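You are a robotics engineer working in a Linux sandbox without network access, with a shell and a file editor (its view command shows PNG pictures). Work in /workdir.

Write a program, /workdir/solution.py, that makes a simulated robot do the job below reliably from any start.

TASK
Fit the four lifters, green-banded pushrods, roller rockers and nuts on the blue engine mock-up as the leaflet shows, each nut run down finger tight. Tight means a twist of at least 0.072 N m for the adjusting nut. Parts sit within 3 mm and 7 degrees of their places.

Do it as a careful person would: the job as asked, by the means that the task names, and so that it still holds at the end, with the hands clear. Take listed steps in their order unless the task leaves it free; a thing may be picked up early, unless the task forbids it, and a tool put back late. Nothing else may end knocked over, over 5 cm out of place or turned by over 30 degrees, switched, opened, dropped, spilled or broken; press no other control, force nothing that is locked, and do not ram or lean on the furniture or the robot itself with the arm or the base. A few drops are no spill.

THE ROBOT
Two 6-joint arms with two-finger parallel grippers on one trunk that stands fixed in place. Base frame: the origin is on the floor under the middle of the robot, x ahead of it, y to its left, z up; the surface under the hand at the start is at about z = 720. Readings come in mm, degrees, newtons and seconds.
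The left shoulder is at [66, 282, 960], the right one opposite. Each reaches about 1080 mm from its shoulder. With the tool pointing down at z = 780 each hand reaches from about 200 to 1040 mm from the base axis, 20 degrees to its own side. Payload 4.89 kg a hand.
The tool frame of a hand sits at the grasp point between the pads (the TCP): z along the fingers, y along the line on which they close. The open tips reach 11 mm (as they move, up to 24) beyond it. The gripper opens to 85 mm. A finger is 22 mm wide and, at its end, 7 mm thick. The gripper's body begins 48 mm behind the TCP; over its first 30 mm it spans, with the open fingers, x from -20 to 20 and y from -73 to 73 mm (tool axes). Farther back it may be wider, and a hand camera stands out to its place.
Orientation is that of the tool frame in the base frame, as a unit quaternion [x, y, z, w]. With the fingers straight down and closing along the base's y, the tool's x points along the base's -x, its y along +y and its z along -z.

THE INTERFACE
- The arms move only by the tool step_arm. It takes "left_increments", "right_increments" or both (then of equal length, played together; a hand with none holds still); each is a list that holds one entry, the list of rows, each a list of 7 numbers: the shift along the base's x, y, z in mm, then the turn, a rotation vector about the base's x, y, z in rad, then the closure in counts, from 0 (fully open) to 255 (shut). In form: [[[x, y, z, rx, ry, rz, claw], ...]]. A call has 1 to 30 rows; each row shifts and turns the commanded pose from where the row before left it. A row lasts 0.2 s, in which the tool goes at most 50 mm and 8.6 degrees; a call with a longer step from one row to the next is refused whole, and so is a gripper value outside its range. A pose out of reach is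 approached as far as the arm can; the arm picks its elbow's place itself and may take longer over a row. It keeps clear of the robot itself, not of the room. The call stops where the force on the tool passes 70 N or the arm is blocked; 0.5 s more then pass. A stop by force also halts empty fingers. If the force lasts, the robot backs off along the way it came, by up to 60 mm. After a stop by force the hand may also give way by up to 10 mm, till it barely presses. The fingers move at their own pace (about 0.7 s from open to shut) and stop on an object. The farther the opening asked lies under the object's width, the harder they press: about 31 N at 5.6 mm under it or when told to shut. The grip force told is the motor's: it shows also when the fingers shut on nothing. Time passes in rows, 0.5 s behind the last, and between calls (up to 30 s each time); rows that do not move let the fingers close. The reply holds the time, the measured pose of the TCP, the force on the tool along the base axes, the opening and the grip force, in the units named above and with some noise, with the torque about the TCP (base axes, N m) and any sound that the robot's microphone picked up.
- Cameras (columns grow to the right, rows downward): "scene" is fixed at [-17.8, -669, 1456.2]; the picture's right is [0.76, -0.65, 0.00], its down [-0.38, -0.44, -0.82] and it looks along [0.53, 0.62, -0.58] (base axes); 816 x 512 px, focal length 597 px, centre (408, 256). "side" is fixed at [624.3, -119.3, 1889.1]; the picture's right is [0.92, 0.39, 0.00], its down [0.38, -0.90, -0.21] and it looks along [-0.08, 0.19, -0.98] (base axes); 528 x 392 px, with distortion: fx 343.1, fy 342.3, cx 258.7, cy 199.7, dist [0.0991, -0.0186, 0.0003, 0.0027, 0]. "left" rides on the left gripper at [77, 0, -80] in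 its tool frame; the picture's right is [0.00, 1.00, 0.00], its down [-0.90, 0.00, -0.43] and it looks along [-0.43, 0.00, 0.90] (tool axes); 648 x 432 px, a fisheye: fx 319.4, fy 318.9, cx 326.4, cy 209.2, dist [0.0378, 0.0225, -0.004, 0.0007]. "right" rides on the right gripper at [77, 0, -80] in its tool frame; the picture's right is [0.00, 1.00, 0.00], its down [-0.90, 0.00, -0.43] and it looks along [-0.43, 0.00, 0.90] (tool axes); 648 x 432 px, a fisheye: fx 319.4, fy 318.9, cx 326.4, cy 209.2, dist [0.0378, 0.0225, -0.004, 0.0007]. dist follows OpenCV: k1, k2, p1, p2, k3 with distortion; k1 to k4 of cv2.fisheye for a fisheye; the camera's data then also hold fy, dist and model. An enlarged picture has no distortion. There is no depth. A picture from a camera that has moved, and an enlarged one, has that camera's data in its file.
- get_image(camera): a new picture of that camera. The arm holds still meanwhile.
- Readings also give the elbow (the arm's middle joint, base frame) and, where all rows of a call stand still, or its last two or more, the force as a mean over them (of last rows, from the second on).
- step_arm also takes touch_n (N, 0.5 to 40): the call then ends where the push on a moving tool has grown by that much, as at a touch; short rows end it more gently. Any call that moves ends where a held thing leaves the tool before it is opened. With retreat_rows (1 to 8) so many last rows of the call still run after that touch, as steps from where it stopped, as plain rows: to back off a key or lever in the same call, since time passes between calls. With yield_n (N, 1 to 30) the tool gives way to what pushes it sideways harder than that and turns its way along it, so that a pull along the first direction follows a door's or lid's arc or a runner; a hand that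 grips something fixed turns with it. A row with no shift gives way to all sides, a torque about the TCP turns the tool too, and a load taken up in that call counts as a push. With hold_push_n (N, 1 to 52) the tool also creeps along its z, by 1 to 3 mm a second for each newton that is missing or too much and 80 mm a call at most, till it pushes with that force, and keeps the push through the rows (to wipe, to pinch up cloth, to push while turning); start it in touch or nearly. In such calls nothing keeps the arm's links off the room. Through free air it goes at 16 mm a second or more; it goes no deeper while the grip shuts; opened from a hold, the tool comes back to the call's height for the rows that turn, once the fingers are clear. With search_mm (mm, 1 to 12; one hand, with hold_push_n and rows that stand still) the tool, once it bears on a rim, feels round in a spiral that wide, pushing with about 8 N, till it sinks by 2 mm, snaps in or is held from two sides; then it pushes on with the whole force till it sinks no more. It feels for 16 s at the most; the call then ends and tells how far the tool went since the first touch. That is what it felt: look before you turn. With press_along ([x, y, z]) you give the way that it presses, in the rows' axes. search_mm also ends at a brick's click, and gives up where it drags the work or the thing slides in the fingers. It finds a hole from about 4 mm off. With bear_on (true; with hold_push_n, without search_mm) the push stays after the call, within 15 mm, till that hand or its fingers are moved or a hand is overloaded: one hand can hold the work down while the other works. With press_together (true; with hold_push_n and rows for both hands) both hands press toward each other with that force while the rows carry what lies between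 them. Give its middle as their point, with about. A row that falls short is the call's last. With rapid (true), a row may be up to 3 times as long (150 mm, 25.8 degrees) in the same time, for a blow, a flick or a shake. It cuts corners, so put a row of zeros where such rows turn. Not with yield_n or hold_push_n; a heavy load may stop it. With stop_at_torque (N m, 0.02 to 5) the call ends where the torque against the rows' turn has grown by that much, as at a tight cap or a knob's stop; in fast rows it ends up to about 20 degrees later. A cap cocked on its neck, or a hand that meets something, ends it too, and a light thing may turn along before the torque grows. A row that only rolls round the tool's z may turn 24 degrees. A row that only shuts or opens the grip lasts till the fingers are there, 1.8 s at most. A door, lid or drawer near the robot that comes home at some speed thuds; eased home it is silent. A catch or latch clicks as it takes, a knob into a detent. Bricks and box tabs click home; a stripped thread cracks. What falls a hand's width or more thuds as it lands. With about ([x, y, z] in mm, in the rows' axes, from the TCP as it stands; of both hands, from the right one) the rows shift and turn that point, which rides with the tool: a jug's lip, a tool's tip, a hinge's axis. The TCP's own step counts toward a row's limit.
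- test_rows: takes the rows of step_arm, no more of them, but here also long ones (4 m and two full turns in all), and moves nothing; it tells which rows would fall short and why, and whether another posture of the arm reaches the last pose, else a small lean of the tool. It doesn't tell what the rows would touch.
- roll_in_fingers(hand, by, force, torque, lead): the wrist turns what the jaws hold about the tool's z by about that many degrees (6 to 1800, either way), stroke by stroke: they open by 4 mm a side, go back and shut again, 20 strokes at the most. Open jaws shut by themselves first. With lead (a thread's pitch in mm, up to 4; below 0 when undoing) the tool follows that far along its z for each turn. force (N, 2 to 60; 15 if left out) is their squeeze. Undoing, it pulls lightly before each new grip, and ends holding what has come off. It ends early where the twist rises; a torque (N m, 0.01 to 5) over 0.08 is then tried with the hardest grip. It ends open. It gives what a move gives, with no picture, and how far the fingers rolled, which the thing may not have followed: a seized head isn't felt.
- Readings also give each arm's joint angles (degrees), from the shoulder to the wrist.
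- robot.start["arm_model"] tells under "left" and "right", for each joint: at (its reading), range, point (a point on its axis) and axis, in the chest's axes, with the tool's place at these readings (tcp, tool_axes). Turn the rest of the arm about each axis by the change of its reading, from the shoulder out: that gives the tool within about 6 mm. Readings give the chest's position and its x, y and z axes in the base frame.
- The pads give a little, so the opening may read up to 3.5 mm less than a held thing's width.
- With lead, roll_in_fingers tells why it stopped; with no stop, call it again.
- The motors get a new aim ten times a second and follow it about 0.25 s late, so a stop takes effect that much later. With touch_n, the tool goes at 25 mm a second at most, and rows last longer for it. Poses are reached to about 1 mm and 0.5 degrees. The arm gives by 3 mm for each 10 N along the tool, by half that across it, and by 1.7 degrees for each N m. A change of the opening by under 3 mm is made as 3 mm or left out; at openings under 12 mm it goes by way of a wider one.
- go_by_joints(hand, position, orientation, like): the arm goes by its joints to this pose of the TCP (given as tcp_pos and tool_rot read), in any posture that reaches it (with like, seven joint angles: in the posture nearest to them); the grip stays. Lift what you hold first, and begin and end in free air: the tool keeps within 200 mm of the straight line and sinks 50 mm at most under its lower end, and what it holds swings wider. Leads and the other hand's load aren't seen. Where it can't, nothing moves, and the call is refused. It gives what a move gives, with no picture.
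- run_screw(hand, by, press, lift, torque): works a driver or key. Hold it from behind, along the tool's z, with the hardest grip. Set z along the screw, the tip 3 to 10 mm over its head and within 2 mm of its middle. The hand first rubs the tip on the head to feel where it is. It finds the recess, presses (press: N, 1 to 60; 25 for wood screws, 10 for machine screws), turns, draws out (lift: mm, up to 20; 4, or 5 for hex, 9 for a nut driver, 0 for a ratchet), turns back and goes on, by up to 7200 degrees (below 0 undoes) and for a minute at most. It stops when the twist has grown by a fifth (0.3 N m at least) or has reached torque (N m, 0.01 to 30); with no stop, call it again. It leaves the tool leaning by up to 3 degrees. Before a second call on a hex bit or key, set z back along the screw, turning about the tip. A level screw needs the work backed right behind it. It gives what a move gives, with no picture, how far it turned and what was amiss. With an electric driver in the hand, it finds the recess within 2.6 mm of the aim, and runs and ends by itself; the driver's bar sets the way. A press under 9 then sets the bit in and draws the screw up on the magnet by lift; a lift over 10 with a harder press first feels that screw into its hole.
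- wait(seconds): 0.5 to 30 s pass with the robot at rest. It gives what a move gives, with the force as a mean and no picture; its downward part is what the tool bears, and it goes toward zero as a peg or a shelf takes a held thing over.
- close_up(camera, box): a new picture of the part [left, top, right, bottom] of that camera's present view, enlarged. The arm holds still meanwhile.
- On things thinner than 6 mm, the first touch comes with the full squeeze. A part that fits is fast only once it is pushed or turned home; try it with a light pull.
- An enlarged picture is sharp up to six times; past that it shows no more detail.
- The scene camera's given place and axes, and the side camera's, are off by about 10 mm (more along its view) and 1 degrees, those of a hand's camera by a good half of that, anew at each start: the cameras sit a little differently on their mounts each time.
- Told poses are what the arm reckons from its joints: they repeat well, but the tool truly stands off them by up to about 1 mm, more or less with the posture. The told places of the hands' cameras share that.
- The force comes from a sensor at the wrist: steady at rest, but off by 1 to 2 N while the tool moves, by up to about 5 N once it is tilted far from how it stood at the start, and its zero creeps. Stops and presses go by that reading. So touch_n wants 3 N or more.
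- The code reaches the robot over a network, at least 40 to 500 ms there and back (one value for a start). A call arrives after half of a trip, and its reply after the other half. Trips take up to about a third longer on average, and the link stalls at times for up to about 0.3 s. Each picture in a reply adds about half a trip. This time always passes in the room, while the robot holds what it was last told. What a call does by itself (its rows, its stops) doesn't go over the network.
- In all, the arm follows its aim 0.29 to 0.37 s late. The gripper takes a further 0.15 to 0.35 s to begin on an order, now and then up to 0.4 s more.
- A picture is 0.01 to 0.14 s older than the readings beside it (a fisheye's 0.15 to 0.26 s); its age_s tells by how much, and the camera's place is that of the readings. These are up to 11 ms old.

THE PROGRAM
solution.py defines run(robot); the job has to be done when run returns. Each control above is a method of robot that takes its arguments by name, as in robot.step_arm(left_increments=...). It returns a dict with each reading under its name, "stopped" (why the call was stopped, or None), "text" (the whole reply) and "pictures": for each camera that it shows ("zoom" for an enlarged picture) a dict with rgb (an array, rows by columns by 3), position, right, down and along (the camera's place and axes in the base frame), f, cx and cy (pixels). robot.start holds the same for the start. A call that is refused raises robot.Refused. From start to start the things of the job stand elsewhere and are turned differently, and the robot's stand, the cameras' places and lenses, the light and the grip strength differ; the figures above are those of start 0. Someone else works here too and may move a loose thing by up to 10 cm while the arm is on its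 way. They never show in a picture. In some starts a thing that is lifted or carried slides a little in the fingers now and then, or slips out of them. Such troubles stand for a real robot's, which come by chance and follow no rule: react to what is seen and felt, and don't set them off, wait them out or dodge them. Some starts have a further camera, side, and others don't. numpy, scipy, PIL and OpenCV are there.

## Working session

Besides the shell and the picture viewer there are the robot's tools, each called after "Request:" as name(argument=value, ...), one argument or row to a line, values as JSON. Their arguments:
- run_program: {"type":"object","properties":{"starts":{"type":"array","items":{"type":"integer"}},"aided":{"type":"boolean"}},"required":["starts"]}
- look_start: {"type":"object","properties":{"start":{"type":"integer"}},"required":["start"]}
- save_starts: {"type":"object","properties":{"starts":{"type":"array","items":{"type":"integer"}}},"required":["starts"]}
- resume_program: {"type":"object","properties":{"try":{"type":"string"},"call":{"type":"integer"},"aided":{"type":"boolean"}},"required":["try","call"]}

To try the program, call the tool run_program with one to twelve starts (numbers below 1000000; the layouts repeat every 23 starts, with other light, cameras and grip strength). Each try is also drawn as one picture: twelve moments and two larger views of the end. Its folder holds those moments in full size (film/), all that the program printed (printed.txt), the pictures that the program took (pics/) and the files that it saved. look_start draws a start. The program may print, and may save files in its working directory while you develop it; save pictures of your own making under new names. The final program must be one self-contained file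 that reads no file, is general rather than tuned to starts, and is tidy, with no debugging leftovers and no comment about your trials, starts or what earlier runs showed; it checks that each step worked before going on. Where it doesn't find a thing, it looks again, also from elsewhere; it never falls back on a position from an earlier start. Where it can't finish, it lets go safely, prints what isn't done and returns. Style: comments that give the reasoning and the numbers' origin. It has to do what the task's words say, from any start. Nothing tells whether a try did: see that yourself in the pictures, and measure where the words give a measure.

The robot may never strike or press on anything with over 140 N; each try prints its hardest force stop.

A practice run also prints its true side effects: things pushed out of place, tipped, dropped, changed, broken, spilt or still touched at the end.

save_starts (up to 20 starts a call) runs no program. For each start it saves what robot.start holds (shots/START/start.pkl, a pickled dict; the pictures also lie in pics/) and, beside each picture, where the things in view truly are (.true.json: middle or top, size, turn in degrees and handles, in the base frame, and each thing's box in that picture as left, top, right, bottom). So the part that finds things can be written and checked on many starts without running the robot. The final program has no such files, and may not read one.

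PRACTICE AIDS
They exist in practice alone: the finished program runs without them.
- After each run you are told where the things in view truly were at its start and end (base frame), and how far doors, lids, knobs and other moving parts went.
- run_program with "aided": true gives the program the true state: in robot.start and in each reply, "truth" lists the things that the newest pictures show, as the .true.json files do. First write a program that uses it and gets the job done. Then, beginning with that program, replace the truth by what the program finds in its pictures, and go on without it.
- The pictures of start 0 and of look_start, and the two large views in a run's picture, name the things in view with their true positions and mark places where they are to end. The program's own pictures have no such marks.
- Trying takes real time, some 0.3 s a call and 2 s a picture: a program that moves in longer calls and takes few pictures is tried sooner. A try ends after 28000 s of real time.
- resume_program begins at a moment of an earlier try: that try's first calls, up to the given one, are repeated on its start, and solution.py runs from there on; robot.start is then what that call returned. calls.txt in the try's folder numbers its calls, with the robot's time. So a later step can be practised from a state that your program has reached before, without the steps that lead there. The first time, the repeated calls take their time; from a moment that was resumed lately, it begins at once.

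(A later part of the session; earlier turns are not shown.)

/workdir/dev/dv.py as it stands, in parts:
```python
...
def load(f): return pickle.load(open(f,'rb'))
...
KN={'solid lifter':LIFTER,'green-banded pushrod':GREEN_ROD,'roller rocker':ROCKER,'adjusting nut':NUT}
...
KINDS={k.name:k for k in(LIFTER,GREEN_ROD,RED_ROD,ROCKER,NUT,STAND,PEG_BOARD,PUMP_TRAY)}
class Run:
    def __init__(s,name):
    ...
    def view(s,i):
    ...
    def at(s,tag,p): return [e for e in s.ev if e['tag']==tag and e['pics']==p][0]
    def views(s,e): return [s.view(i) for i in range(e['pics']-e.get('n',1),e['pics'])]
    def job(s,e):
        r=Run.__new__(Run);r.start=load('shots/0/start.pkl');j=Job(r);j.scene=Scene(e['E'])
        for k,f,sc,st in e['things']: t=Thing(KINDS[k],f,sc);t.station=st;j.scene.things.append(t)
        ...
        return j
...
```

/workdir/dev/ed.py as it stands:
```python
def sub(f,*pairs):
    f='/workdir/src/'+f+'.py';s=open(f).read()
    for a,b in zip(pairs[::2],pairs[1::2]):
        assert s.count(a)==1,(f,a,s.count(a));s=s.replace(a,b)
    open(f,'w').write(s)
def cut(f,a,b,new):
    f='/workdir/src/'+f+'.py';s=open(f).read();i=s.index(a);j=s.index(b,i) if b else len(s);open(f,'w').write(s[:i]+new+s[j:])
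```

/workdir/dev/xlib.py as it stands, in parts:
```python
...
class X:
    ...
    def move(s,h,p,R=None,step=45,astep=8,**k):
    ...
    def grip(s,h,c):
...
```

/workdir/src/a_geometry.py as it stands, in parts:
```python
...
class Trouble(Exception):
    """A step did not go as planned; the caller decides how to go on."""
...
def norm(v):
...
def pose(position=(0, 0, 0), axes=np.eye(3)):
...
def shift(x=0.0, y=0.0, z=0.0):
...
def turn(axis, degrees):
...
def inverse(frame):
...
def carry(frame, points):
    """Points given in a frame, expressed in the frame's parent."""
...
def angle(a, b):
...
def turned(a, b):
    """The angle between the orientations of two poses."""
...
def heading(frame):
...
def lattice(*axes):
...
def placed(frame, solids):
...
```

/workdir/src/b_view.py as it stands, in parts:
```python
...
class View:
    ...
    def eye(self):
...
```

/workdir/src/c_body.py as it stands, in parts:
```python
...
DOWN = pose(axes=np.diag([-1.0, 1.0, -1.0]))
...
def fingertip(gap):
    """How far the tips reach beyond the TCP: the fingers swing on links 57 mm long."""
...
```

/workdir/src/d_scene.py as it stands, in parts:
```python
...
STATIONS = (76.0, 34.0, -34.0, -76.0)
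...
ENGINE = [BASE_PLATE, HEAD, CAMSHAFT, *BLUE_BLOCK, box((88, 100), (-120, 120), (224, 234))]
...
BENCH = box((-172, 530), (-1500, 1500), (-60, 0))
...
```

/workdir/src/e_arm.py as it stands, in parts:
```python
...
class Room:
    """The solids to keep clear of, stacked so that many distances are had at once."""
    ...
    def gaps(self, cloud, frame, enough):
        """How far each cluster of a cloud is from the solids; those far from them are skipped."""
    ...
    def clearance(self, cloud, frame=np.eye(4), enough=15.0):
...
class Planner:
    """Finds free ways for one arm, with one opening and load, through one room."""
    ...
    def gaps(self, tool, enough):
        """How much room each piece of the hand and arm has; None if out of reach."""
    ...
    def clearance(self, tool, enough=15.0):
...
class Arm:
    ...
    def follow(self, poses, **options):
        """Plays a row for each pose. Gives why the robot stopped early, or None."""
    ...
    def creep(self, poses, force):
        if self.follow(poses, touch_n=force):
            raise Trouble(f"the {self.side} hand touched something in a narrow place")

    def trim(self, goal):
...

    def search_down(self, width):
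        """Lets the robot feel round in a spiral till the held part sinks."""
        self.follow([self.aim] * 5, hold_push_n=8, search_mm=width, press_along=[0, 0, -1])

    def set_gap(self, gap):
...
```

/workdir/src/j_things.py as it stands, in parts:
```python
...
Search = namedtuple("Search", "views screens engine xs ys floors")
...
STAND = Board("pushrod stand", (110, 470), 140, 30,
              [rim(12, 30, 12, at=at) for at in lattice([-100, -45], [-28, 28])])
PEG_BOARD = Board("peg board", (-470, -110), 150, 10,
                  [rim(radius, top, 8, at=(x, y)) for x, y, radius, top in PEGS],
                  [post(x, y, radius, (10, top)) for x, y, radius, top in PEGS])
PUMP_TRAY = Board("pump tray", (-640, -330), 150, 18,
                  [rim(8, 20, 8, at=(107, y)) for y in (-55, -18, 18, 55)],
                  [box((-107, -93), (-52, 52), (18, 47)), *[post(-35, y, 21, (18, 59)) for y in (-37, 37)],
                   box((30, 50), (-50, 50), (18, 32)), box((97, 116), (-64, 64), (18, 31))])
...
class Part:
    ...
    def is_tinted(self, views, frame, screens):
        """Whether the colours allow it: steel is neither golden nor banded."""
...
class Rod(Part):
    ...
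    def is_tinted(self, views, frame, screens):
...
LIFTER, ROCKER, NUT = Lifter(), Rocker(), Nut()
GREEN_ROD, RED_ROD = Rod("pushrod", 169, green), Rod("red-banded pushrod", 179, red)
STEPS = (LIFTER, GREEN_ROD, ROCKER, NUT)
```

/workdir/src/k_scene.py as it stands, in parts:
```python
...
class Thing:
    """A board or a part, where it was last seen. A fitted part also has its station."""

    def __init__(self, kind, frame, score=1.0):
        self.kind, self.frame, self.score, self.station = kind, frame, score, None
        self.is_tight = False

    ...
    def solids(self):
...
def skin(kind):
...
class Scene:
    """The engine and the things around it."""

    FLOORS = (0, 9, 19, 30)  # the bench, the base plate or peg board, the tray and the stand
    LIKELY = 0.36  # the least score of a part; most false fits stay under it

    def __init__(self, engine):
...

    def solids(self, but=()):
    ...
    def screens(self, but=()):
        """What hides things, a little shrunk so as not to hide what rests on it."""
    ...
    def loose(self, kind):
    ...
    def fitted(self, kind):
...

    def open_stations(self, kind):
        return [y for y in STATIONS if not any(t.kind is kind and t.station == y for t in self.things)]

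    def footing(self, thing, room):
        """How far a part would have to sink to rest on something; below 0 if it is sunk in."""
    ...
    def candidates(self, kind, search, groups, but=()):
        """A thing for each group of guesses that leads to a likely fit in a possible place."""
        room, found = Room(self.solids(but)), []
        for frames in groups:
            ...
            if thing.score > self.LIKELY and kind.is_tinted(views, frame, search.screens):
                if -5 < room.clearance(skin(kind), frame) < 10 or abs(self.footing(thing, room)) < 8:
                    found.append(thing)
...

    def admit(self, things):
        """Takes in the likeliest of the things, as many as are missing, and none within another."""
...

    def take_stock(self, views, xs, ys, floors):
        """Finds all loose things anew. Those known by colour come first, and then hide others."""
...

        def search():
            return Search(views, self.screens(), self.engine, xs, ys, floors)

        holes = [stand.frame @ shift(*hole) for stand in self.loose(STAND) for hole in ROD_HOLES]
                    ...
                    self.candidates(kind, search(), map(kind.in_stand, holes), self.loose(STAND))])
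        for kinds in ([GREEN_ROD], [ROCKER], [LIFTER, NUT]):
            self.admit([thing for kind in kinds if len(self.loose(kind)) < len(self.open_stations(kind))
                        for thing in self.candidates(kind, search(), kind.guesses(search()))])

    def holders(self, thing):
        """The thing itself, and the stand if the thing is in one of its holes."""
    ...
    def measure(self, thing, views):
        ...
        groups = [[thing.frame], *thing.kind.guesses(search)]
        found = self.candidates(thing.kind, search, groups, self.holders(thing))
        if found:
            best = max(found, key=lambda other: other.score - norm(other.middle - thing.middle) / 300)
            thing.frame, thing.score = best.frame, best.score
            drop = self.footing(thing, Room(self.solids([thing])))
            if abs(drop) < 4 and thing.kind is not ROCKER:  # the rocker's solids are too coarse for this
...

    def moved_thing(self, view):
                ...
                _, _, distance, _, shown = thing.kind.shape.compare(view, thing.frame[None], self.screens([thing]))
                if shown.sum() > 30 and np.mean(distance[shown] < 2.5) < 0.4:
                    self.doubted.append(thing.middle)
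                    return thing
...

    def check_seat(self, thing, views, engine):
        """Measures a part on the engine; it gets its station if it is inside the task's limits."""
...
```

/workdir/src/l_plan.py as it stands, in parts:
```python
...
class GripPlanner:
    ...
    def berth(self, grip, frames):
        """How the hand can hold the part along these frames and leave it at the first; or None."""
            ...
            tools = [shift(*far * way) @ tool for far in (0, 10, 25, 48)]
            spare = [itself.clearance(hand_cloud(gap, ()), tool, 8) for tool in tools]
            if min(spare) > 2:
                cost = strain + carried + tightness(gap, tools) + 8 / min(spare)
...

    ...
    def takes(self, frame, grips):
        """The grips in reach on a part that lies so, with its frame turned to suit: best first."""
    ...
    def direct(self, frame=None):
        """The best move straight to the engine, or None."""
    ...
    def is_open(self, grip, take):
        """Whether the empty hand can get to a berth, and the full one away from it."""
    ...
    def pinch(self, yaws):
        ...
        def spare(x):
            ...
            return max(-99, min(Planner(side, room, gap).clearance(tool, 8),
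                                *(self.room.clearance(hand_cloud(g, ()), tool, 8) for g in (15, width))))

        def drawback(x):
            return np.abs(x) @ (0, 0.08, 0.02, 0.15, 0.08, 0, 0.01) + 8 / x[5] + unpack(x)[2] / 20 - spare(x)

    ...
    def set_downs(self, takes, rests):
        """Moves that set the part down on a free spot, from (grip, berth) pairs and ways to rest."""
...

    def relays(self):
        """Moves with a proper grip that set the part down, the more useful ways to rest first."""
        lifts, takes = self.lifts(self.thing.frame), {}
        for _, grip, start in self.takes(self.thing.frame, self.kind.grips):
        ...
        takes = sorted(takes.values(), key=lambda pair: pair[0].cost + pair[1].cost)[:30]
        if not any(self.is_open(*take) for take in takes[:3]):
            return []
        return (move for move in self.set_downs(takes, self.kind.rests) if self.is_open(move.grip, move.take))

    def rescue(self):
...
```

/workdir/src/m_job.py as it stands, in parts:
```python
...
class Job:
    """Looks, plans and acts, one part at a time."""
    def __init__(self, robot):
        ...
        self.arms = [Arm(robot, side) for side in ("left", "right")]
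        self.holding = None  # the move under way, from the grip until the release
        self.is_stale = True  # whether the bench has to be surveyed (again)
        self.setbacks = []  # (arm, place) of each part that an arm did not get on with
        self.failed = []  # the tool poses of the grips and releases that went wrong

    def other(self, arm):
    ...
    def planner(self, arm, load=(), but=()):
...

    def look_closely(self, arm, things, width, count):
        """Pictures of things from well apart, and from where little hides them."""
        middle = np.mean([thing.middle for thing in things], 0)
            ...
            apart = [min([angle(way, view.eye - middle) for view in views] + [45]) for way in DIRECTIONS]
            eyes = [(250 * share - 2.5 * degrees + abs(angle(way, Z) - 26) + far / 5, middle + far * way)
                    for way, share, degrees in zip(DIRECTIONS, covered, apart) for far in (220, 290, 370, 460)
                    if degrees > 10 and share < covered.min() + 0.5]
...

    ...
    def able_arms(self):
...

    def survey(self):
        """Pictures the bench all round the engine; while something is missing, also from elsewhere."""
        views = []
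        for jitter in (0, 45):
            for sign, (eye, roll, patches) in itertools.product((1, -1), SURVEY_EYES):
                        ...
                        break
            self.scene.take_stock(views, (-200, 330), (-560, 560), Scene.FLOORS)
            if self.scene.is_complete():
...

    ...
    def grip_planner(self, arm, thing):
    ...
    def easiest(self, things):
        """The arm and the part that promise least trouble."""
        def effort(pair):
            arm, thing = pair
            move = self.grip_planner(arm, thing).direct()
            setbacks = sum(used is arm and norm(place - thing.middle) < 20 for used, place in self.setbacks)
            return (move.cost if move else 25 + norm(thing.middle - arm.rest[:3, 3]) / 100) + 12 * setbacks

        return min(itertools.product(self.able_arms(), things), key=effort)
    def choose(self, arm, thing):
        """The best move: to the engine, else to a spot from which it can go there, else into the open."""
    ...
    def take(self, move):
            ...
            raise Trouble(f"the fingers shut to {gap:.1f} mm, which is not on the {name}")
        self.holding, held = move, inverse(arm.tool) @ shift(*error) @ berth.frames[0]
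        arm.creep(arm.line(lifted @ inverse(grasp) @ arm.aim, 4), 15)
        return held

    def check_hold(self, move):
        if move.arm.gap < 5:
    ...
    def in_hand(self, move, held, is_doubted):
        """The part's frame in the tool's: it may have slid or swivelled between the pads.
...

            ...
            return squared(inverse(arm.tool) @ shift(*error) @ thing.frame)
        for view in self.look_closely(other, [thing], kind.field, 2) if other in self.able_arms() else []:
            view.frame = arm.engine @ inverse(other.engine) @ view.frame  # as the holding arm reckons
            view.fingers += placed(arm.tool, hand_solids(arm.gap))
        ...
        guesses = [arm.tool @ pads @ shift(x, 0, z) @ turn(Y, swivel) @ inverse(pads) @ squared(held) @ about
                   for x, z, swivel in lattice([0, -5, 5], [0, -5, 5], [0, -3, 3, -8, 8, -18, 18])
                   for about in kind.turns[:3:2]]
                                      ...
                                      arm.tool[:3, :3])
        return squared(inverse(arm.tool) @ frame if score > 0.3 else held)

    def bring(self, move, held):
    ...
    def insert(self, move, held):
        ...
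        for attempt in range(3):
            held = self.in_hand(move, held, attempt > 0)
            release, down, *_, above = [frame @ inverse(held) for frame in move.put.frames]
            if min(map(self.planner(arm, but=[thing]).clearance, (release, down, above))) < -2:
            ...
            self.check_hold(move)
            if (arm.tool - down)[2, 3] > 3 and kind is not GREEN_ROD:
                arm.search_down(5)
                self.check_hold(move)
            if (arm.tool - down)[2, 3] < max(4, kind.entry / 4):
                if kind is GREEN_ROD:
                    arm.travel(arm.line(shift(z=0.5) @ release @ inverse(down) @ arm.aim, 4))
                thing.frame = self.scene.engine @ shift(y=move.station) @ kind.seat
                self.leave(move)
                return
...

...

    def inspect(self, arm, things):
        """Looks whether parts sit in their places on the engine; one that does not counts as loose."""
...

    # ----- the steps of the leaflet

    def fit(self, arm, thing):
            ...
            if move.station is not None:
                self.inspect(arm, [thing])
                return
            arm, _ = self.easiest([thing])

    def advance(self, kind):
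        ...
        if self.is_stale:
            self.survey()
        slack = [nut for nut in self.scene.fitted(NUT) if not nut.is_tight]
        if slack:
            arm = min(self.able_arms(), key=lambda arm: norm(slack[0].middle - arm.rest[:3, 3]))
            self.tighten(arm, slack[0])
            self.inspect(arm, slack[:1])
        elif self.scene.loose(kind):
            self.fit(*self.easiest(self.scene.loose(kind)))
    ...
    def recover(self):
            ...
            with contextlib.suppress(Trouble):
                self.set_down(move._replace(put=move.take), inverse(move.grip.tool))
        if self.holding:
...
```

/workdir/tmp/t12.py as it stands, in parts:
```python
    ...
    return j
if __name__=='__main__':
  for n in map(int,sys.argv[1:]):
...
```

View /workdir/tmp/o.png

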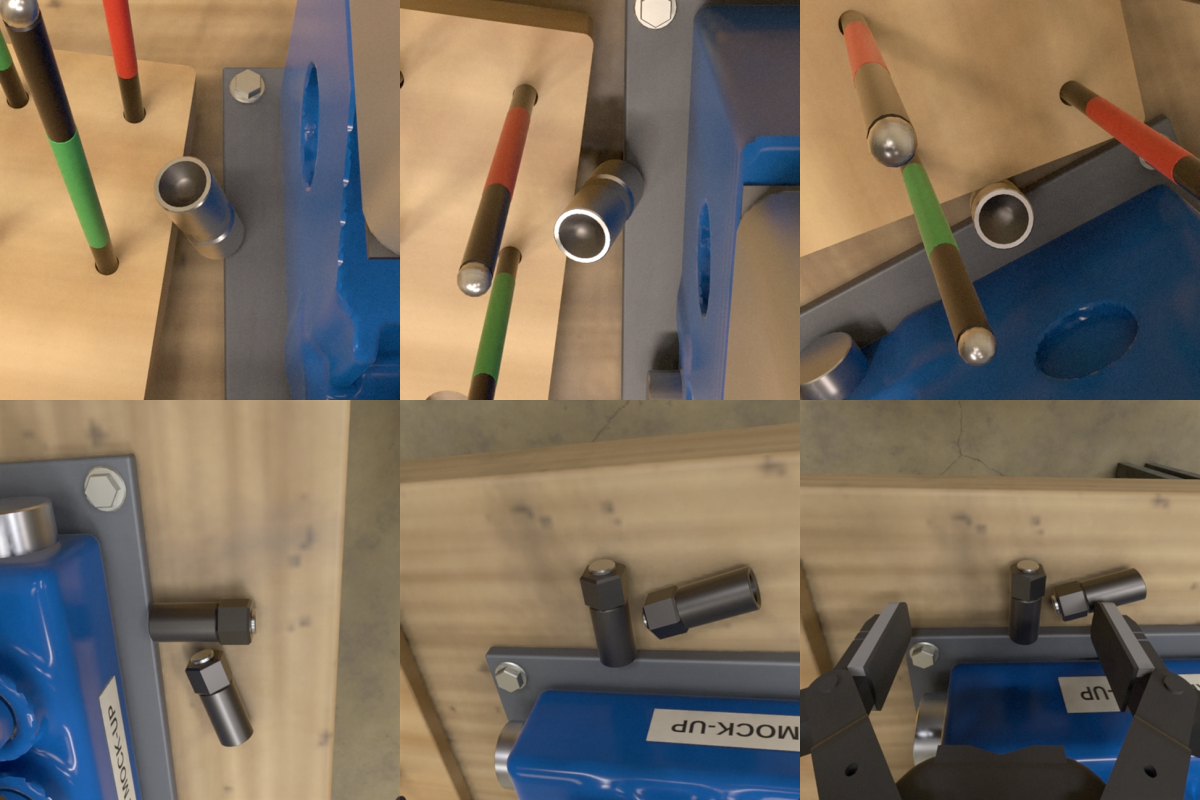

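```bash
cd /workdir && cat tmp/t17.py | head -30; python - <<'E'
import pickle
T=pickle.load(open('tmp/truths.pkl','rb'));print(len(T),[len(T[n]) for n in T]);print(sorted(set(t['name'] for n in T for t in T[n])));print(T[7][0])
E
ls tmp/stock*.pkl | tr '\n' ' '
```

```text
__name__='x';exec(open('tmp/t12.py').read())
A=load('tmp/truths.pkl')
def truthframe(t):
    K=KN[t['name']]
    if K is ROCKER:
        R=turn(Z,t['yaw']+180)@(turn(Y,t['tilt']) if abs(t['tilt']-85)>20 else turn(X,t['tilt']))
        return pose(t['centre'])@R@shift(*-K.middle)
    return pose(t['centre'])@turn(Z,t['yaw'])@turn(Y,t['tilt'])
def tjob(n):
    E,T=A[n];have=os.path.exists(f'tmp/stock{n}.pkl');j=job(n if have else 0);sc=j.scene
    if not have:
        sc.things=[Thing(t.kind,E@inverse(sc.engine)@t.frame) for t in sc.things if isinstance(t.kind,Board)];sc.engine=E
        for a in j.arms:a.engine=E
    sc.engine[2,3]=720
    keep=[t for t in sc.things if isinstance(t.kind,Board) or t.kind is RED_ROD]
    for t in keep:
        if isinstance(t.kind,Board): t.frame[2,3]=720
    for t in T:
        c=[h for h in sc.things if h.kind is KN[t['name']] and norm(h.middle-t['centre'])<12]
        keep.append(Thing(c[0].kind,shift(*(t['centre']-c[0].middle))@c[0].frame) if c else Thing(KN[t['name']],truthframe(t)))
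    sc.things=keep;return j
if sys.argv[1]=='c':
  for n in map(int,sys.argv[2:]):
    j=tjob(n);sc=j.scene
    for K in (LIFTER,GREEN_ROD,ROCKER,NUT):
      for th in sorted(sc.loose(K),key=lambda t:-abs(carry(inverse(sc.engine),t.middle)[1])):
        p=carry(inverse(sc.engine),th.middle)
        if p[0]>105 and abs(p[1])<200:
            o=[]
            for a in j.arms:
23 [2, 2, 2, 2, 2, 2, 2, 2, 2, 2, 2, 2, 2, 2, 2, 2, 2, 2, 2, 2, 2, 2, 2]
tmp/stock0.pkl tmp/stock1.pkl tmp/stock10.pkl tmp/stock12.pkl tmp/stock13.pkl tmp/stock15.pkl tmp/stock17.pkl tmp/stock18.pkl tmp/stock2.pkl tmp/stock20.pkl tmp/stock3.pkl tmp/stock4.pkl tmp/stock5.pkl tmp/stock6.pkl tmp/stock7.pkl tmp/stock8.pkl tmp/stock9.pkl Traceback (most recent call last):
  File "<stdin>", line 2, in <module>
  File "<stdin>", line 2, in <genexpr>
IndexError: only integers, slices (`:`), ellipsis (`...`), numpy.newaxis (`None`) and integer or boolean arrays are valid indices
```

```bash
cd /workdir && for n in 0 1 8; do grep -E " roll |seat nut.*True" runs/021_start$n/log.txt | sed -E 's/the twist at the wrist rose to the torque asked for/TW/; s/the twist at the wrist rose to the torque asked fo/TW/; s/^[0-9]+ p[0-9]+ +//; s/seat nut.*/|/; s/roll //; s/, (True|False)//' | tr '\n' ' '; echo; done; cat runs/021_*/log.txt | grep "measure.*True" | awk '{print $4,$7}' | sort -k2 -n | head -12 | tr '\n' ';'; cat > tmp/u9.py <<'E'
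exec(open('dev/dv.py').read())
A=load('tmp/truths.pkl')
for n in (0,1,2,4,6,7,8,12):
    R=Run(f'021_start{n}');T0=A[n][1];seen=set()
    for e in R.ev:
        for t in e['truth']:
            c=np.array(t['centre']);key=(t['name'],*np.round(c/15))
            if t['name'] in KN and e['tag']=='measure' and c[2]<775 and min(norm(c-x['centre']) for x in T0)>6 and key not in seen:
                seen.add(key);print(n,e['pics'],t['name'][-6:],carry(inverse(e['E']),c).round().tolist(),end='; ')
    print()
E
OMP_NUM_THREADS=1 python -W ignore tmp/u9.py
```

```text
(1040.0)  z 1035.9 (900.0)  z 1032.2 (210.0) TW z 1031.6 (1.0) TW z 1031.6 | (1050.0)  z 1035.4 (900.0)  z 1032.7 (210.0) TW z 1031.8 (31.0) TW z 1031.9 | (1050.0)  z 1034.4 (900.0)  z 1031.4 (255.0) TW z 1030.5 (1.0) TW z 1030.5 | (1060.0)  z 1036.0 (900.0)  z 1033.6 (217.0) TW z 1032.3 (10.0) TW z 1032.3 | 
(1040.0)  z 1035.3 (900.0)  z 1032.6 (213.0) TW z 1031.6 (8.0) TW z 1031.6 | (1040.0)  z 1036.2 (900.0)  z 1034.1 (213.0) TW z 1033.5 (13.0) TW z 1033.5 | (1050.0)  z 1036.4 (900.0)  z 1034.6 (220.0) TW z 1034.3 (8.0) TW z 1034.4 | 
(1040.0)  z 1035.1 (900.0)  z 1032.7 (195.0) TW z 1032.1 (25.0) TW z 1032.2 | (1050.0)  z 1035.8 (900.0)  z 1032.6 (209.0) TW z 1031.6 (31.0) TW z 1031.5 | (1060.0)  z 1036.8 (900.0)  z 1034.6 (235.0) TW z 1034.1 (1.0) TW z 1034.1 | (1060.0)  z 1034.8 (900.0)  z 1031.7 (223.0) TW z 1031.3 (19.0) TW z 1031.2 | 
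nut 0.36;nut 0.36;nut 0.38;nut 0.39;rocker 0.79;pushrod 0.80;rocker 0.80;lifter 0.81;lifter 0.82;rocker 0.82;lifter 0.83;lifter 0.83;0 79 lifter [-119.0, 361.0, 12.0]; 0 145 rocker [-54.0, -265.0, 32.0]; 0 258 rocker [-88.0, -277.0, 32.0]; 0 258 rocker [-33.0, -250.0, 32.0]; 0 341 ng nut [160.0, -359.0, 9.0]; 
1 79 lifter [118.0, -349.0, 26.0]; 1 189 rocker [119.0, -346.0, 20.0]; 1 205 rocker [119.0, -348.0, 20.0]; 1 260 ng nut [119.0, -349.0, 9.0]; 
2 231 rocker [-54.0, -262.0, 31.0]; 
4 97 lifter [39.0, 342.0, 12.0]; 4 113 lifter [-110.0, -375.0, 12.0]; 4 201 rocker [-121.0, -352.0, 20.0]; 
6 343 rocker [103.0, -372.0, 14.0]; 6 349 rocker [84.0, -378.0, 20.0]; 6 367 rocker [-98.0, 381.0, 20.0]; 

8 111 lifter [-57.0, -263.0, 38.0]; 8 231 rocker [-65.0, -275.0, 32.0]; 8 247 rocker [163.0, -374.0, 14.0]; 8 253 rocker [-139.0, -379.0, 20.0]; 8 269 rocker [-116.0, -384.0, 20.0]; 8 355 ng nut [-116.0, -93.0, 9.0]; 8 355 ng nut [-123.0, -56.0, 9.0]; 8 374 ng nut [-119.0, -381.0, 9.0]; 
12 101 lifter [-126.0, 361.0, 26.0]; 12 414 rocker [54.0, -267.0, 26.0]; 12 420 rocker [-104.0, -379.0, 20.0]; 
```

```bash
cd /workdir && cat > tmp/u10.py <<'E'
exec(open('dev/dv.py').read())
import collections
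res=collections.defaultdict(list)
for n in map(int,sys.argv[1:]):
    R=Run(f'021_start{n}')
    for e in R.ev:
        if e['tag']!='seat': continue
        j=R.job(e);V=R.views(e);K=j.scene.things[e['i']].kind;E=e['E']
        me=min(STATIONS,key=lambda y:norm(carry(E,y*Y)-j.scene.things[e['i']].middle))
        for y in STATIONS:
            seat=E@shift(y=y)@K.seat;occ=[t for t in j.scene.things if t.kind is K and norm(t.middle-carry(seat,K.middle))<12]
            sc=j.scene.screens(occ)
            G=[shift(z=-d)@seat@ab for d in np.arange(0,K.run+1,3.5) for ab in K.turns[:4]]
            F,s=K.shape.fit(V,G,sc,3,(1,1,1,K is not ROCKER,1,1))
            lean=angle(F[:3,2],seat[:3,2]) if len(K.turns)>1 else turned(F,seat)
            m=(F-seat)[:3,3];m[2]-=np.clip(m[2],-K.run,0)
            res[K.name,'own' if y==me else 'occ' if occ else 'empty'].append((s,norm(m),lean,abs(heading(F)) if K is ROCKER else 0,K.is_tinted(V,F,sc)))
for k in sorted(res):
    a=np.array(res[k],float);print(k,len(a),'min',a.min(0).round(2),'med',np.median(a,0).round(2),'max',a.max(0).round(2))
E
OMP_NUM_THREADS=1 python -W ignore tmp/u10.py 0 1 2 4 8
```

```text
('lifter', 'empty') 30 min [0.03 1.21 1.37 0.   1.  ] med [ 0.12  5.06 13.02  0.    1.  ] max [ 0.27 11.76 30.89  0.    1.  ]
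('lifter', 'occ') 30 min [0.62 0.49 0.11 0.   1.  ] med [0.75 1.43 1.17 0.   1.  ] max [0.83 3.07 3.22 0.   1.  ]
('lifter', 'own') 20 min [0.67 0.69 0.45 0.   1.  ] med [0.8  1.28 1.27 0.   1.  ] max [0.86 1.9  4.14 0.   1.  ]
('nut', 'empty') 36 min [0.12 1.2  3.25 0.   0.  ] med [0.18 3.71 9.25 0.   1.  ] max [ 0.38 12.76 21.18  0.    1.  ]
('nut', 'occ') 30 min [0.59 0.14 0.27 0.   1.  ] med [0.7  0.87 1.92 0.   1.  ] max [0.83 3.8  6.42 0.   1.  ]
('nut', 'own') 22 min [0.62 0.39 0.38 0.   1.  ] med [0.71 1.19 1.67 0.   1.  ] max [0.75 2.06 5.06 0.   1.  ]
('pushrod', 'empty') 30 min [0.04 0.91 0.27 0.   0.  ] med [0.1  3.12 1.32 0.   0.  ] max [0.15 9.46 5.7  0.   0.  ]
('pushrod', 'occ') 30 min [0.61 0.43 0.06 0.   1.  ] med [0.73 1.46 0.57 0.   1.  ] max [0.84 2.16 1.24 0.   1.  ]
('pushrod', 'own') 20 min [0.61 0.44 0.09 0.   1.  ] med [0.73 1.35 0.51 0.   1.  ] max [0.78 1.97 1.14 0.   1.  ]
('rocker', 'empty') 32 min [0.   1.82 2.26 0.39 0.  ] med [ 0.05  5.44 11.56  4.33  0.  ] max [ 0.09 21.45 26.26 23.32  0.  ]
('rocker', 'occ') 31 min [0.41 0.67 0.11 0.07 1.  ] med [0.53 1.27 1.62 0.96 1.  ] max [0.73 3.64 6.35 5.66 1.  ]
('rocker', 'own') 21 min [0.47 0.57 0.5  0.04 1.  ] med [0.59 1.42 1.6  0.44 1.  ] max [0.67 3.21 2.85 2.15 1.  ]
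```

```bash
cd /workdir && python - <<'E'
exec(open('dev/ed.py').read())
sub('k_scene','''    def __init__(self, kind, frame, score=1.0):
        self.kind, self.frame, self.score, self.station = kind, frame, score, None
''','''    def __init__(self, kind, frame, score=1.0, station=None):
        self.kind, self.frame, self.score, self.station = kind, frame, score, station
''',
'''    def open_stations(self, kind):
        return [y for y in STATIONS if not any(t.kind is kind and t.station == y for t in self.things)]
''','''    def at(self, kind, station):
        """The part that is fitted at a station, or else one as it would sit there."""
        return next((thing for thing in self.fitted(kind) if thing.station == station),
                    Thing(kind, self.engine @ shift(y=station) @ kind.seat, station=station))

    def open_stations(self, kind):
        return [y for y in STATIONS if self.at(kind, y) not in self.things]

    def supports(self, but=()):
        """What a part may rest on. The fixtures are left out: their plugs and bolts look like nuts."""
        return Room(placed(self.engine, [*ENGINE, BENCH])
                    + [solid for thing in self.things if thing not in but for solid in thing.solids])
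''',
'room, found = Room(self.solids(but)), []','room, found = self.supports(but), []',
'if -5 < room.clearance(skin(kind), frame) < 10','if -6 < room.clearance(skin(kind), frame) < 10',
'''            self.admit([thing for kind in kinds if len(self.loose(kind)) < len(self.open_stations(kind))
                        for thing in self.candidates(kind, search(), kind.guesses(search()))])
''','''            self.admit([thing for kind in kinds if len(self.loose(kind)) < len(self.open_stations(kind))
                        for thing in self.candidates(kind, search(patch), kind.guesses(search(patch)))])
''',
'''        for kinds in ([GREEN_ROD], [ROCKER], [LIFTER, NUT]):
''','''        for patch, kinds in itertools.product(self.PATCHES, ([GREEN_ROD], [ROCKER], [LIFTER, NUT])):
''',
'''        def search():
            return Search(views, self.screens(), self.engine, xs, ys, floors)
''','''        def search(patch=self.PATCHES[0]):
            return Search(views, self.screens(), self.engine, *patch)
''','def take_stock(self, views, xs, ys, floors):','def take_stock(self, views):',
'''    LIKELY = 0.36  # the least score of a part; most false fits stay under it
''','''    # Where parts are looked for (x, y, floors): round the engine, and then on it.
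    PATCHES = [((-200, 330), (-560, 560), FLOORS), ((-90, 110), (-130, 130), (66, 76, 224, 236, 262))]
    LIKELY, SURE = 0.36, 0.55  # the least scores of a part in the survey, and from close by
''',
'''        found = self.candidates(thing.kind, search, groups, self.holders(thing))
''','''        found = [other for other in self.candidates(thing.kind, search, groups, self.holders(thing))
                 if other.score > self.SURE]
''','drop = self.footing(thing, Room(self.solids([thing])))','drop = self.footing(thing, self.supports([thing]))',
'''                if shown.sum() > 30 and np.mean(distance[shown] < 2.5) < 0.4:
''','''                is_sharp = norm(thing.middle - view.eye) < min(450, view.focal[0])  # a pixel a mm
                play = 7 if isinstance(thing.kind, Rod) else 2.5  # rods sway in their holes
                if is_sharp and shown.mean() > 0.33 and np.mean(distance[shown] < play) < 0.4:
''')
cut('k_scene','    def check_seat(',None,'''    def depth_in_seat(self, thing, views, engine):
        """How far a part is screwed down (0 but for nuts), if the pictures show it at its station.

        Otherwise None. The limits are the task's, widened by what the pictures may be off.
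        """
        kind = thing.kind
        seat = engine @ shift(y=thing.station) @ kind.seat
        guesses = [shift(z=-depth) @ seat @ about for depth in np.arange(0, kind.run + 1, 3.5)
                   for about in kind.turns[:4]]
        # A rocker's outline tells its roll poorly, and the stud leaves it none.
        frame, score = kind.shape.fit(views, guesses, self.screens([thing]), 3, (1, 1, 1, kind is not ROCKER, 1, 1))
        miss = (frame - seat)[:3, 3]
        depth = np.clip(-miss[2], 0, kind.run)
        lean = turned(frame, seat) if kind is ROCKER else angle(frame[:3, 2], seat[:3, 2])
        is_there = score > (0.3 if kind is ROCKER else 0.47)
        return depth if is_there and norm(miss + depth * Z) < 4.5 and lean < 7.5 else None

    def revise(self, thing, depth):
        """Notes what was seen at a station."""
        self.things = [other for other in self.things if other is not thing] + [thing] * (depth is not None)
        if depth is not None:
            thing.frame = self.engine @ shift(y=thing.station, z=-depth) @ thing.kind.seat
            thing.is_tight = thing.is_tight and depth > thing.kind.run - 2.5
''')
sub('e_arm','''        if self.follow(poses, touch_n=force):
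            raise Trouble(f"the {self.side} hand touched something in a narrow place")
''','''        stopped = self.follow(poses, touch_n=force)
        if stopped:
            raise Trouble(f"the {self.side} hand stopped in a narrow place: {stopped}")
''','''    def search_down(self, width):
        """Lets the robot feel round in a spiral till the held part sinks."""
        self.follow([self.aim] * 5, hold_push_n=8, search_mm=width, press_along=[0, 0, -1])
''','''    def press_down(self, **options):
        """Pushes down lightly for 2.4 s: enough for a chamfer to lead a part in, and 35 mm on."""
        self.follow([self.aim] * 12, hold_push_n=8, press_along=[0, 0, -1], **options)
''')
sub('m_job','self.scene.take_stock(views, (-200, 330), (-560, 560), Scene.FLOORS)','self.scene.take_stock(views)',
'''    def survey(self):
        """Pictures the bench all round the engine; while something is missing, also from elsewhere."""
        views = []
''','''    def survey(self, kind):
        """Pictures the engine and the bench round it; while something is missing, also from elsewhere."""
        views = self.inspect(self.nearest_arm(), kind, STATIONS)
''','''    def survey(''','''    def nearest_arm(self):
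        return min(self.able_arms(), key=lambda arm: norm((arm.rest - self.scene.engine)[:3, 3]))

    def inspect(self, arm, kind, stations):
        """Looks at some stations, and sees at all four whether the topmost part sits in its place.

        Whatever is not as expected gets a look of its own before it is believed. Gives the pictures.
        """
        scene = self.scene
        views = self.look_closely(arm, [scene.at(kind, y) for y in stations], 280, 3)
        things = [scene.at(kind, y) for y in STATIONS]
        things += [scene.at(under, y) for under in STEPS[:STEPS.index(kind)][-1:] for y in scene.open_stations(kind)]
        for thing in things:
            depth = scene.depth_in_seat(thing, views, arm.engine)
            if (depth is None) == (thing in scene.things) or thing.is_tight and depth < kind.run - 2.5:
                closer = self.look_closely(arm, [thing], thing.kind.field, 4)
                if len(closer) > 1:
                    scene.revise(thing, scene.depth_in_seat(thing, closer, arm.engine))
                    self.is_stale |= thing not in scene.things
        return views

    def survey(''',
'''            if (arm.tool - down)[2, 3] > 3 and kind is not GREEN_ROD:
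                arm.search_down(5)
                self.check_hold(move)
            if (arm.tool - down)[2, 3] < max(4, kind.entry / 4):
''','''            for options in [] if kind is GREEN_ROD else [{}, {"search_mm": 5}]:
                if (arm.tool - down)[2, 3] > 4:
                    arm.press_down(**options)
                    self.check_hold(move)
            if (arm.tool - down)[2, 3] < max(4, kind.entry / 4):
''','''                thing.frame = self.scene.engine @ shift(y=move.station) @ kind.seat
''','''                thing.station = move.station
                self.scene.revise(thing, 0)
''','self.inspect(arm, [thing])\n                return','self.inspect(arm, thing.kind, [move.station])\n                return',
'            self.survey()\n','            self.survey(kind)\n            return\n',
'''            arm = min(self.able_arms(), key=lambda arm: norm(slack[0].middle - arm.rest[:3, 3]))
            self.tighten(arm, slack[0])
            self.inspect(arm, slack[:1])
''','''            self.tighten(self.nearest_arm(), slack[0])
            self.inspect(self.nearest_arm(), NUT, [slack[0].station])
''',
'def look_closely(self, arm, things, width, count):\n        """Pictures of things from well apart, and from where little hides them."""',
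'def look_closely(self, arm, things, width, count, along=0 * Z):\n        """Pictures of things from well apart, from where little hides them, and maybe along an axis."""',
'''            eyes = [(250 * share - 2.5 * degrees + abs(angle(way, Z) - 26) + far / 5, middle + far * way)
''','''            eyes = [(250 * (share - abs(way @ along)) - 2.5 * degrees + abs(angle(way, Z) - 26) + far / 5,
                     middle + far * way)
''',
'''        for view in self.look_closely(other, [thing], kind.field, 2) if other in self.able_arms() else []:
''','''        for view in self.look_closely(other, [thing], kind.field, 2 * (other in self.able_arms()), arm.tool[:3, 1]):
''',
'''in lattice([0, -5, 5], [0, -5, 5], [0, -3, 3, -8, 8, -18, 18])''','''in lattice(range(-18, 19, 6), range(-18, 31, 6), [0, -4, 4, -10, 10, -22, 22])''',
'''        return squared(inverse(arm.tool) @ frame if score > 0.3 else held)
''','''        return squared(inverse(arm.tool) @ frame if score > 0.3 and len(views) > 1 else held)
''',
'''            held = self.in_hand(move, held, attempt > 0)
''','''            held = self.held = self.in_hand(move, held, attempt > 0)
''','''        self.holding, held = move, inverse(arm.tool) @ shift(*error) @ berth.frames[0]
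''','''        self.holding, self.held = move, inverse(arm.tool) @ shift(*error) @ berth.frames[0]
''','        return held\n\n    def check_hold','        return self.held\n\n    def check_hold',
'self.set_down(move._replace(put=move.take), inverse(move.grip.tool))','self.set_down(move._replace(put=move.take), self.held)',
'''        self.holding = None  # the move under way, from the grip until the release
''','''        self.holding = None  # the move under way, from the grip until the release
        self.held = None  # meanwhile, the part's frame in the tool's
''')
cut('m_job','    def inspect(self, arm, things)','    # ----- the steps','')
E
cat > tmp/u10.py <<'E'
exec(open('dev/dv.py').read())
import collections
res=collections.Counter()
for n in map(int,sys.argv[1:]):
    R=Run(f'021_start{n}')
    for e in R.ev:
        if e['tag']!='seat': continue
        j=R.job(e);V=R.views(e);K=j.scene.things[e['i']].kind;s=j.scene
        for t in [s.at(K,y) for y in STATIONS]+[s.at(u,y) for u in STEPS[:STEPS.index(K)][-1:] for y in s.open_stations(K)]:
            res[K.name,t.kind.name,t in s.things,s.depth_in_seat(t,V,e['E']) is not None]+=1
print(sorted(res.items()))
E
OMP_NUM_THREADS=1 python -W ignore tmp/u10.py 1 8 6
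```

```text
[(('lifter', 'lifter', False, False), 18), (('lifter', 'lifter', True, False), 1), (('lifter', 'lifter', True, True), 29), (('nut', 'nut', False, False), 24), (('nut', 'nut', True, True), 32), (('nut', 'rocker', True, True), 24), (('pushrod', 'lifter', True, True), 18), (('pushrod', 'pushrod', False, False), 18), (('pushrod', 'pushrod', True, True), 30), (('rocker', 'pushrod', True, False), 1), (('rocker', 'pushrod', True, True), 19), (('rocker', 'rocker', False, False), 18), (('rocker', 'rocker', False, True), 2), (('rocker', 'rocker', True, True), 24)]
```

```bash
cd /workdir && python - <<'E'
exec(open('dev/ed.py').read())
sub('l_plan','''    def relays(self):
        """Moves with a proper grip that set the part down, the more useful ways to rest first."""
        lifts,''','''    def proper_takes(self):
        """The proper grips that reach the part, each with its best berth: best first."""
        lifts,''','''        if not any(self.is_open(*take) for take in takes[:3]):
            return []
        return (move for move in self.set_downs(takes, self.kind.rests) if self.is_open(move.grip, move.take))
''','''        return takes if any(self.is_open(*take) for take in takes[:3]) else []

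    def relays(self):
        """Moves with a proper grip that set the part down, the more useful ways to rest first."""
        moves = self.set_downs(self.proper_takes(), self.kind.rests)
        return (move for move in moves if self.is_open(move.grip, move.take))
''','''tool, 8) for g in (15, width))))''','''tool, 8)
                                  for g in {15, width, 5 * ((gap + width) // 10)})))''',
'''            return np.abs(x) @ (0, 0.08, 0.02, 0.15, 0.08, 0, 0.01) + 8 / x[5]''','''            return np.abs(x) @ (0, 0.08, 0.02, 0.15, 0.12, 0, 0.02) + 12 / x[5]''')
sub('m_job','''            move = self.grip_planner(arm, thing).direct()
            setbacks = sum(used is arm and norm(place - thing.middle) < 20 for used, place in self.setbacks)
            return (move.cost if move else 25 + norm(thing.middle - arm.rest[:3, 3]) / 100) + 12 * setbacks
''','''            planner = self.grip_planner(arm, thing)
            move, far = planner.direct(), norm(thing.middle - arm.rest[:3, 3])
            setbacks = sum(used is arm and norm(place - thing.middle) < 20 for used, place in self.setbacks)
            return (move.cost if move else far / 100 + (20 if planner.proper_takes() else 30)) + 12 * setbacks
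''')
E
cat > tmp/u11.py <<'E'
exec(open('dev/dv.py').read())
A=load('tmp/truths.pkl')
def truthframe(t):
    K=KN[t['name']]
    if K is ROCKER:
        R=turn(Z,t['yaw']+180)@(turn(Y,t['tilt']) if abs(t['tilt']-85)>20 else turn(X,t['tilt']))
        return pose(t['centre'])@R@shift(*-K.middle)
    return pose(t['centre'])@turn(Z,t['yaw'])@turn(Y,t['tilt'])
def tjob(n):
    E,T=A[n];have=os.path.exists(f'tmp/stock{n}.pkl');E0,T0=load(f'tmp/stock{n if have else 0}.pkl')
    M=np.eye(4) if have else E@inverse(E0);E=M@E0;E[2,3]=720
    r=Run.__new__(Run);r.start=load('shots/0/start.pkl');j=Job(r);sc=j.scene=Scene(E);old=[Thing(KINDS[k],M@f,s) for k,f,s in T0]
    for a in j.arms:a.engine=E
    keep=[t for t in old if isinstance(t.kind,Board) or t.kind is RED_ROD]
    for t in keep:
        if isinstance(t.kind,Board): t.frame[2,3]=720
    if not have:
        g=[t for t in T if 'green' in t['name']];P=np.array([t['centre'] for t in g]);F=turn(Z,g[0]['yaw']+90)
        F[:3,3]=P.mean(0)-carry(F,[(35,48,0),(35,-48,0),(100,48,0),(100,0,0)]).mean(0)-[2.5,0,0];F[2,3]=720
        keep=[t for t in keep if t.kind in(PEG_BOARD,PUMP_TRAY)]+[Thing(STAND,F)]+[Thing(RED_ROD,F@shift(x,y,93)) for x,y in((35,0),(100,-48))]
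    for t in T:
        c=[h for h in old if have and h.kind is KN[t['name']] and norm(h.middle-t['centre'])<12]
        keep.append(Thing(c[0].kind,shift(*(t['centre']-c[0].middle))@c[0].frame) if c else Thing(KN[t['name']],truthframe(t)))
    sc.things=keep;return j
if __name__=='__main__':
  for n in map(int,sys.argv[1:]):
    j=tjob(n);sc=j.scene;o=''
    for K in STEPS:
        tries={}
        while sc.loose(K):
            a,t=j.easiest(sc.loose(K));p=carry(inverse(sc.engine),t.middle).round().astype(int).tolist()
            for k in range(5):
                m=j.choose(a,t) or j.choose(j.other(a),t)
                if not m or k==4: o+=f'X{p}'.replace(' ','');sc.things.remove(t);break
                if m.station is not None: o+='D' if m.cost<18 else 'd';t.station=m.station;sc.revise(t,0);break
                o+=f'P{p}'.replace(' ','') if m.grip.slack>9 else 'R'
                if m.thing is not t: o+='!'
                m.thing.frame=m.put.frames[0];a,_=j.easiest([t])
            o+=' '
        o+='| '
    print(n,o,flush=True)
E
export OMP_NUM_THREADS=1; (python -W ignore tmp/u11.py 0 2 4 6 8 10 12 14 16 18 20 22 > tmp/swA.txt 2>&1 & python -W ignore tmp/u11.py 1 3 5 7 9 11 13 15 17 19 21 > tmp/swB.txt 2>&1; wait); sort -n tmp/swA.txt tmp/swB.txt
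```

```text
Still running in the background as job /tmp/bash_jobs.1000/d86bbdf0bbbb (pid 6184).
```

```bash
cd /workdir; sleep 570; sort -n tmp/swA.txt tmp/swB.txt
```

```text
0 D D D RD | D D D D | D P[-38,-396,19]D P[195,-181,19]D P[188,-75,19]D | D D D RD | 
1 D D D RD | D D D D | D D P[-10,-398,19]D P[187,27,19]D | D D D P[-115,3,8]D | 
2 D D D RD | D D D D | D D D P[183,2,19]D | D D P[114,-167,8]D RD | 
3 D D D RD | D D D D | D X[-73,-416,18] P[163,-138,19]D P[180,-43,19]D | D D D P[29,-167,12]D | 
4 D D D D | D D D D | D D D RD | D D D D | 
5 D D D D | D D D D | D D RD RD | D d RD X[161,-75,8] | 
6 D D D D | D D D D | D D D P[-75,-160,19]RD | D D RD RD | 
7 D D D X[41,154,31] | D D D D | D P[65,-160,18]RRD P[168,-70,19]D P[162,-13,19]D | D D RD P[-64,-342,8]D | 
8 D D D RD | D D D D | RD RRD RD P[7,-426,19]D | D D X[-115,-82,8] P[-119,-47,8]D | 
```

```bash
cd /workdir; sleep 575; wc -l tmp/swA.txt tmp/swB.txt | tail -1
```

```text
 11 total
```

```bash
cd /workdir; sleep 575; wc -l tmp/swA.txt tmp/swB.txt | tail -1
```

```text
  15 total
```

```bash
cd /workdir; sleep 575; wc -l tmp/swA.txt tmp/swB.txt | tail -1
```

```text
  19 total
```

```bash
cd /workdir; sleep 500; sort -n tmp/swA.txt tmp/swB.txt | tail -n +10
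```

```text
9 D D RD X[92,157,30] | D D D D | P[-48,-293,31]D P[206,0,17]P[206,0,17]P[206,0,17]P[206,0,17]X[206,0,17] P[62,-166,21]RD P[162,-181,19]D | D D D P[170,-286,8]D | 
10 D D D RD | D D D D | D D P[189,-175,19]D P[169,-121,13]RD | D D D D | 
11 D D D D | D D D D | D D D P[214,-33,19]D | D D RD RD | 
12 D D RD P[164,145,25]D | D D D D | D D RRD P[-123,-44,19]D | D RD P[192,-189,8]D P[137,-66,13]D | 
13 D D D X[85,158,25] | D D D D | D D D P[63,-163,19]D | D D D RD | 
14 D D D D | D D D D | D D D D | D D RD P[-119,-87,8]D | 
15 D D D D | D D D D | D RD RD RD | D D RD RD | 
16 D D D D | D D D D | D D RD P[159,-60,19]D | D D D RD | 
17 D D D D | D D D D | D D P[181,-180,19]D P[201,-17,19]D | D RD RD P[198,-122,8]D | 
18 D D D P[-124,-3,11]D | D D D D | D D P[-36,-159,18]RD P[199,-164,19]D | D D D D | 
19 D D D D | D D D D | D D D D | D D RD RD | 
20 D D D RD | D D D D | D RD RD P[-36,-155,25]D | D RD RD X[153,-55,8] | 
```

```bash
cd /workdir; pgrep -fa u11 | head -3; sort -n tmp/swA.txt tmp/swB.txt | tail -n 2
```

```text
21 D D D RD | D D D D | RD P[83,-406,19]D P[222,-177,19]D P[209,-43,19]D | D D D RD | 
22 D D D RD | D D D D | D D D P[216,-196,19]D | D D RD RD | 
```

```bash
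cd /workdir; cat > tmp/u12.py <<'E'
__name__='x';exec(open('tmp/u11.py').read())
def case(n,K,p):
    j=tjob(n);sc=j.scene;t=min(sc.loose(K),key=lambda t:norm(t.middle-carry(sc.engine,p)))
    for k in STEPS[:STEPS.index(K)+1]:
        for x,y in zip([x for x in sc.loose(k) if x is not t],STATIONS): x.station=y;sc.revise(x,k.run)
    return j,t
CASES={3:(ROCKER,(-73,-416,18)),5:(NUT,(161,-75,8)),7:(LIFTER,(41,154,31)),9:(LIFTER,(92,157,30)),13:(LIFTER,(85,158,25)),20:(NUT,(153,-55,8)),32:(ROCKER,(206,0,17))}
if sys.argv[1]=='o':
  for n in map(int,sys.argv[2:]):
    j,t=case(n%23,*CASES[n]);Ei=inverse(j.scene.engine)
    print(n,j.scene.engine[:2,3].round(),[(x.kind.name[:5],*carry(Ei,x.middle).round().astype(int).tolist()) for x in j.scene.things if norm(x.middle-t.middle)<130 and x.station is None],t.frame[:3,2])
    for arm in j.arms:
        P=j.grip_planner(arm,t);room=Room(P.solids+t.solids);gap={LIFTER:27,NUT:24,ROCKER:33}[t.kind];pl=Planner(arm.side,room,gap)
        lee=np.r_[[0]*4,[2]*19,[5]*6]
        def tool(x): return pose(carry(t.frame,22*Z*(t.kind is LIFTER)+t.kind.middle))@turn(Z,x[0])@turn(X,x[1])@turn(Y,x[2])@DOWN@shift(x[3],x[4],x[5]-fingertip(25))
        def f(x):
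            g=pl.gaps(tool(x),8);return 99 if g is None else -(g+lee).min()
        r=[differential_evolution(f,[(y0-45,y0+45),(-25,25),(-80,80),(-8,8),(-1,1),(2,12)],popsize=8,maxiter=50,polish=False,seed=1) for y0 in range(0,360,90)]
        print('  ',arm.side,*[f'{-b.fun:.1f} {b.x.round().astype(int).tolist()}' for b in sorted(r,key=lambda b:b.fun)[:3]])
E
export OMP_NUM_THREADS=1; python -W ignore tmp/u12.py o 7 9 13 > tmp/a.txt 2>&1 & python -W ignore tmp/u12.py o 3 5 20 32 > tmp/b.txt 2>&1; wait; cat tmp/a.txt tmp/b.txt
```

```text
7 [ 668. -130.] [('pushr', -8, 243, 30), ('red-b', 88, 182, 93), ('red-b', 29, 238, 93), ('lifte', 41, 154, 31), ('pushr', 23, 191, 89), ('pushr', 93, 230, 89)] [0.   0.28 0.96]
   left 2.1 [125, 2, 60, -4, 0, 2] 2.0 [-24, -18, 1, 3, 0, 4] 1.6 [307, -5, -60, -1, 0, 3]
   right 1.9 [-26, -19, 3, 8, 1, 6] 1.4 [178, 17, -8, 2, 1, 2] 0.8 [312, -12, 0, 7, -1, 3]
9 [705.  27.] [('red-b', 90, 192, 94), ('red-b', 26, 241, 94), ('lifte', 92, 157, 30), ('pushr', 25, 193, 89), ('pushr', 91, 240, 89)] [-0.2   0.2   0.96]
   left 2.3 [150, 15, -5, -3, -1, 2] 2.3 [-28, -15, 12, 7, 0, 2] 2.2 [315, -15, 0, -2, 1, 3]
   right 0.4 [137, 2, 46, 4, 0, 5] 0.2 [267, 21, 8, -2, -1, 4] 0.0 [85, -20, 0, 7, 0, 3]
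13 [ 668. -430.] [('pushr', 6, 256, 30), ('red-b', 109, 210, 94), ('red-b', 43, 257, 93), ('pushr', 44, 210, 89), ('lifte', 85, 158, 25), ('pushr', 108, 259, 89)] [0.02 0.   1.  ]
   left 2.1 [268, 10, -10, 2, -1, 3] 1.4 [12, -18, 0, 0, 0, 2] 1.0 [173, 17, 6, 0, 0, 5]
   right 2.5 [157, 1, 64, -3, 0, 8] 2.4 [-24, 2, -56, 3, 0, 3] 2.3 [241, -9, -16, -1, 0, 3]
3 [568.  70.] [('pump ', 49, -409, 18), ('rocke', -73, -416, 18)] [0.93 0.34 0.16]
   left -4.7 [187, 3, 9, -8, 0, 2] -5.5 [43, -22, 11, 5, 0, 2] -5.6 [82, 1, -6, -8, -1, 5]
   right -4.8 [7, -2, -11, 8, 0, 4] -5.3 [187, 9, 9, -8, 1, 3] -5.7 [82, 1, 2, -8, -1, 2]
5 [ 568. -130.] [('nut', 161, -75, 8)] [ 0.16  0.99 -0.  ]
   left 1.3 [67, 3, 68, 8, 1, 7] -6.3 [212, 6, -22, -7, -1, 2] -7.4 [271, -16, -15, 5, -1, 2]
   right 2.3 [270, -11, -2, -7, -1, 2] 2.2 [89, 11, 4, 8, 1, 2] -2.0 [225, -1, -16, -8, 1, 4]
20 [ 518. -280.] [('nut', 153, -55, 8)] [-0.15 -0.99  0.01]
   left -10.5 [60, -1, 65, -3, 0, 5] -13.4 [227, 24, -61, -8, 1, 2] -15.1 [32, -21, 30, 8, 0, 2]
   right 1.3 [279, -10, 58, 8, -1, 2] 0.7 [90, 14, -2, 1, -1, 2] -2.1 [225, -20, 2, 8, -1, 4]
32 [705.  27.] [('rocke', 206, 0, 17)] [-0.19  0.34 -0.92]
   left 3.2 [301, 4, 19, 8, 1, 2] 3.1 [118, -3, -21, -8, 0, 2] 1.2 [-45, 8, 20, 4, 0, 2]
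   right -19.9 [277, -11, 68, -7, 1, 2] -21.9 [111, -24, -66, 0, 0, 2] -47.3 [180, -13, 54, 8, 0, 7]
```

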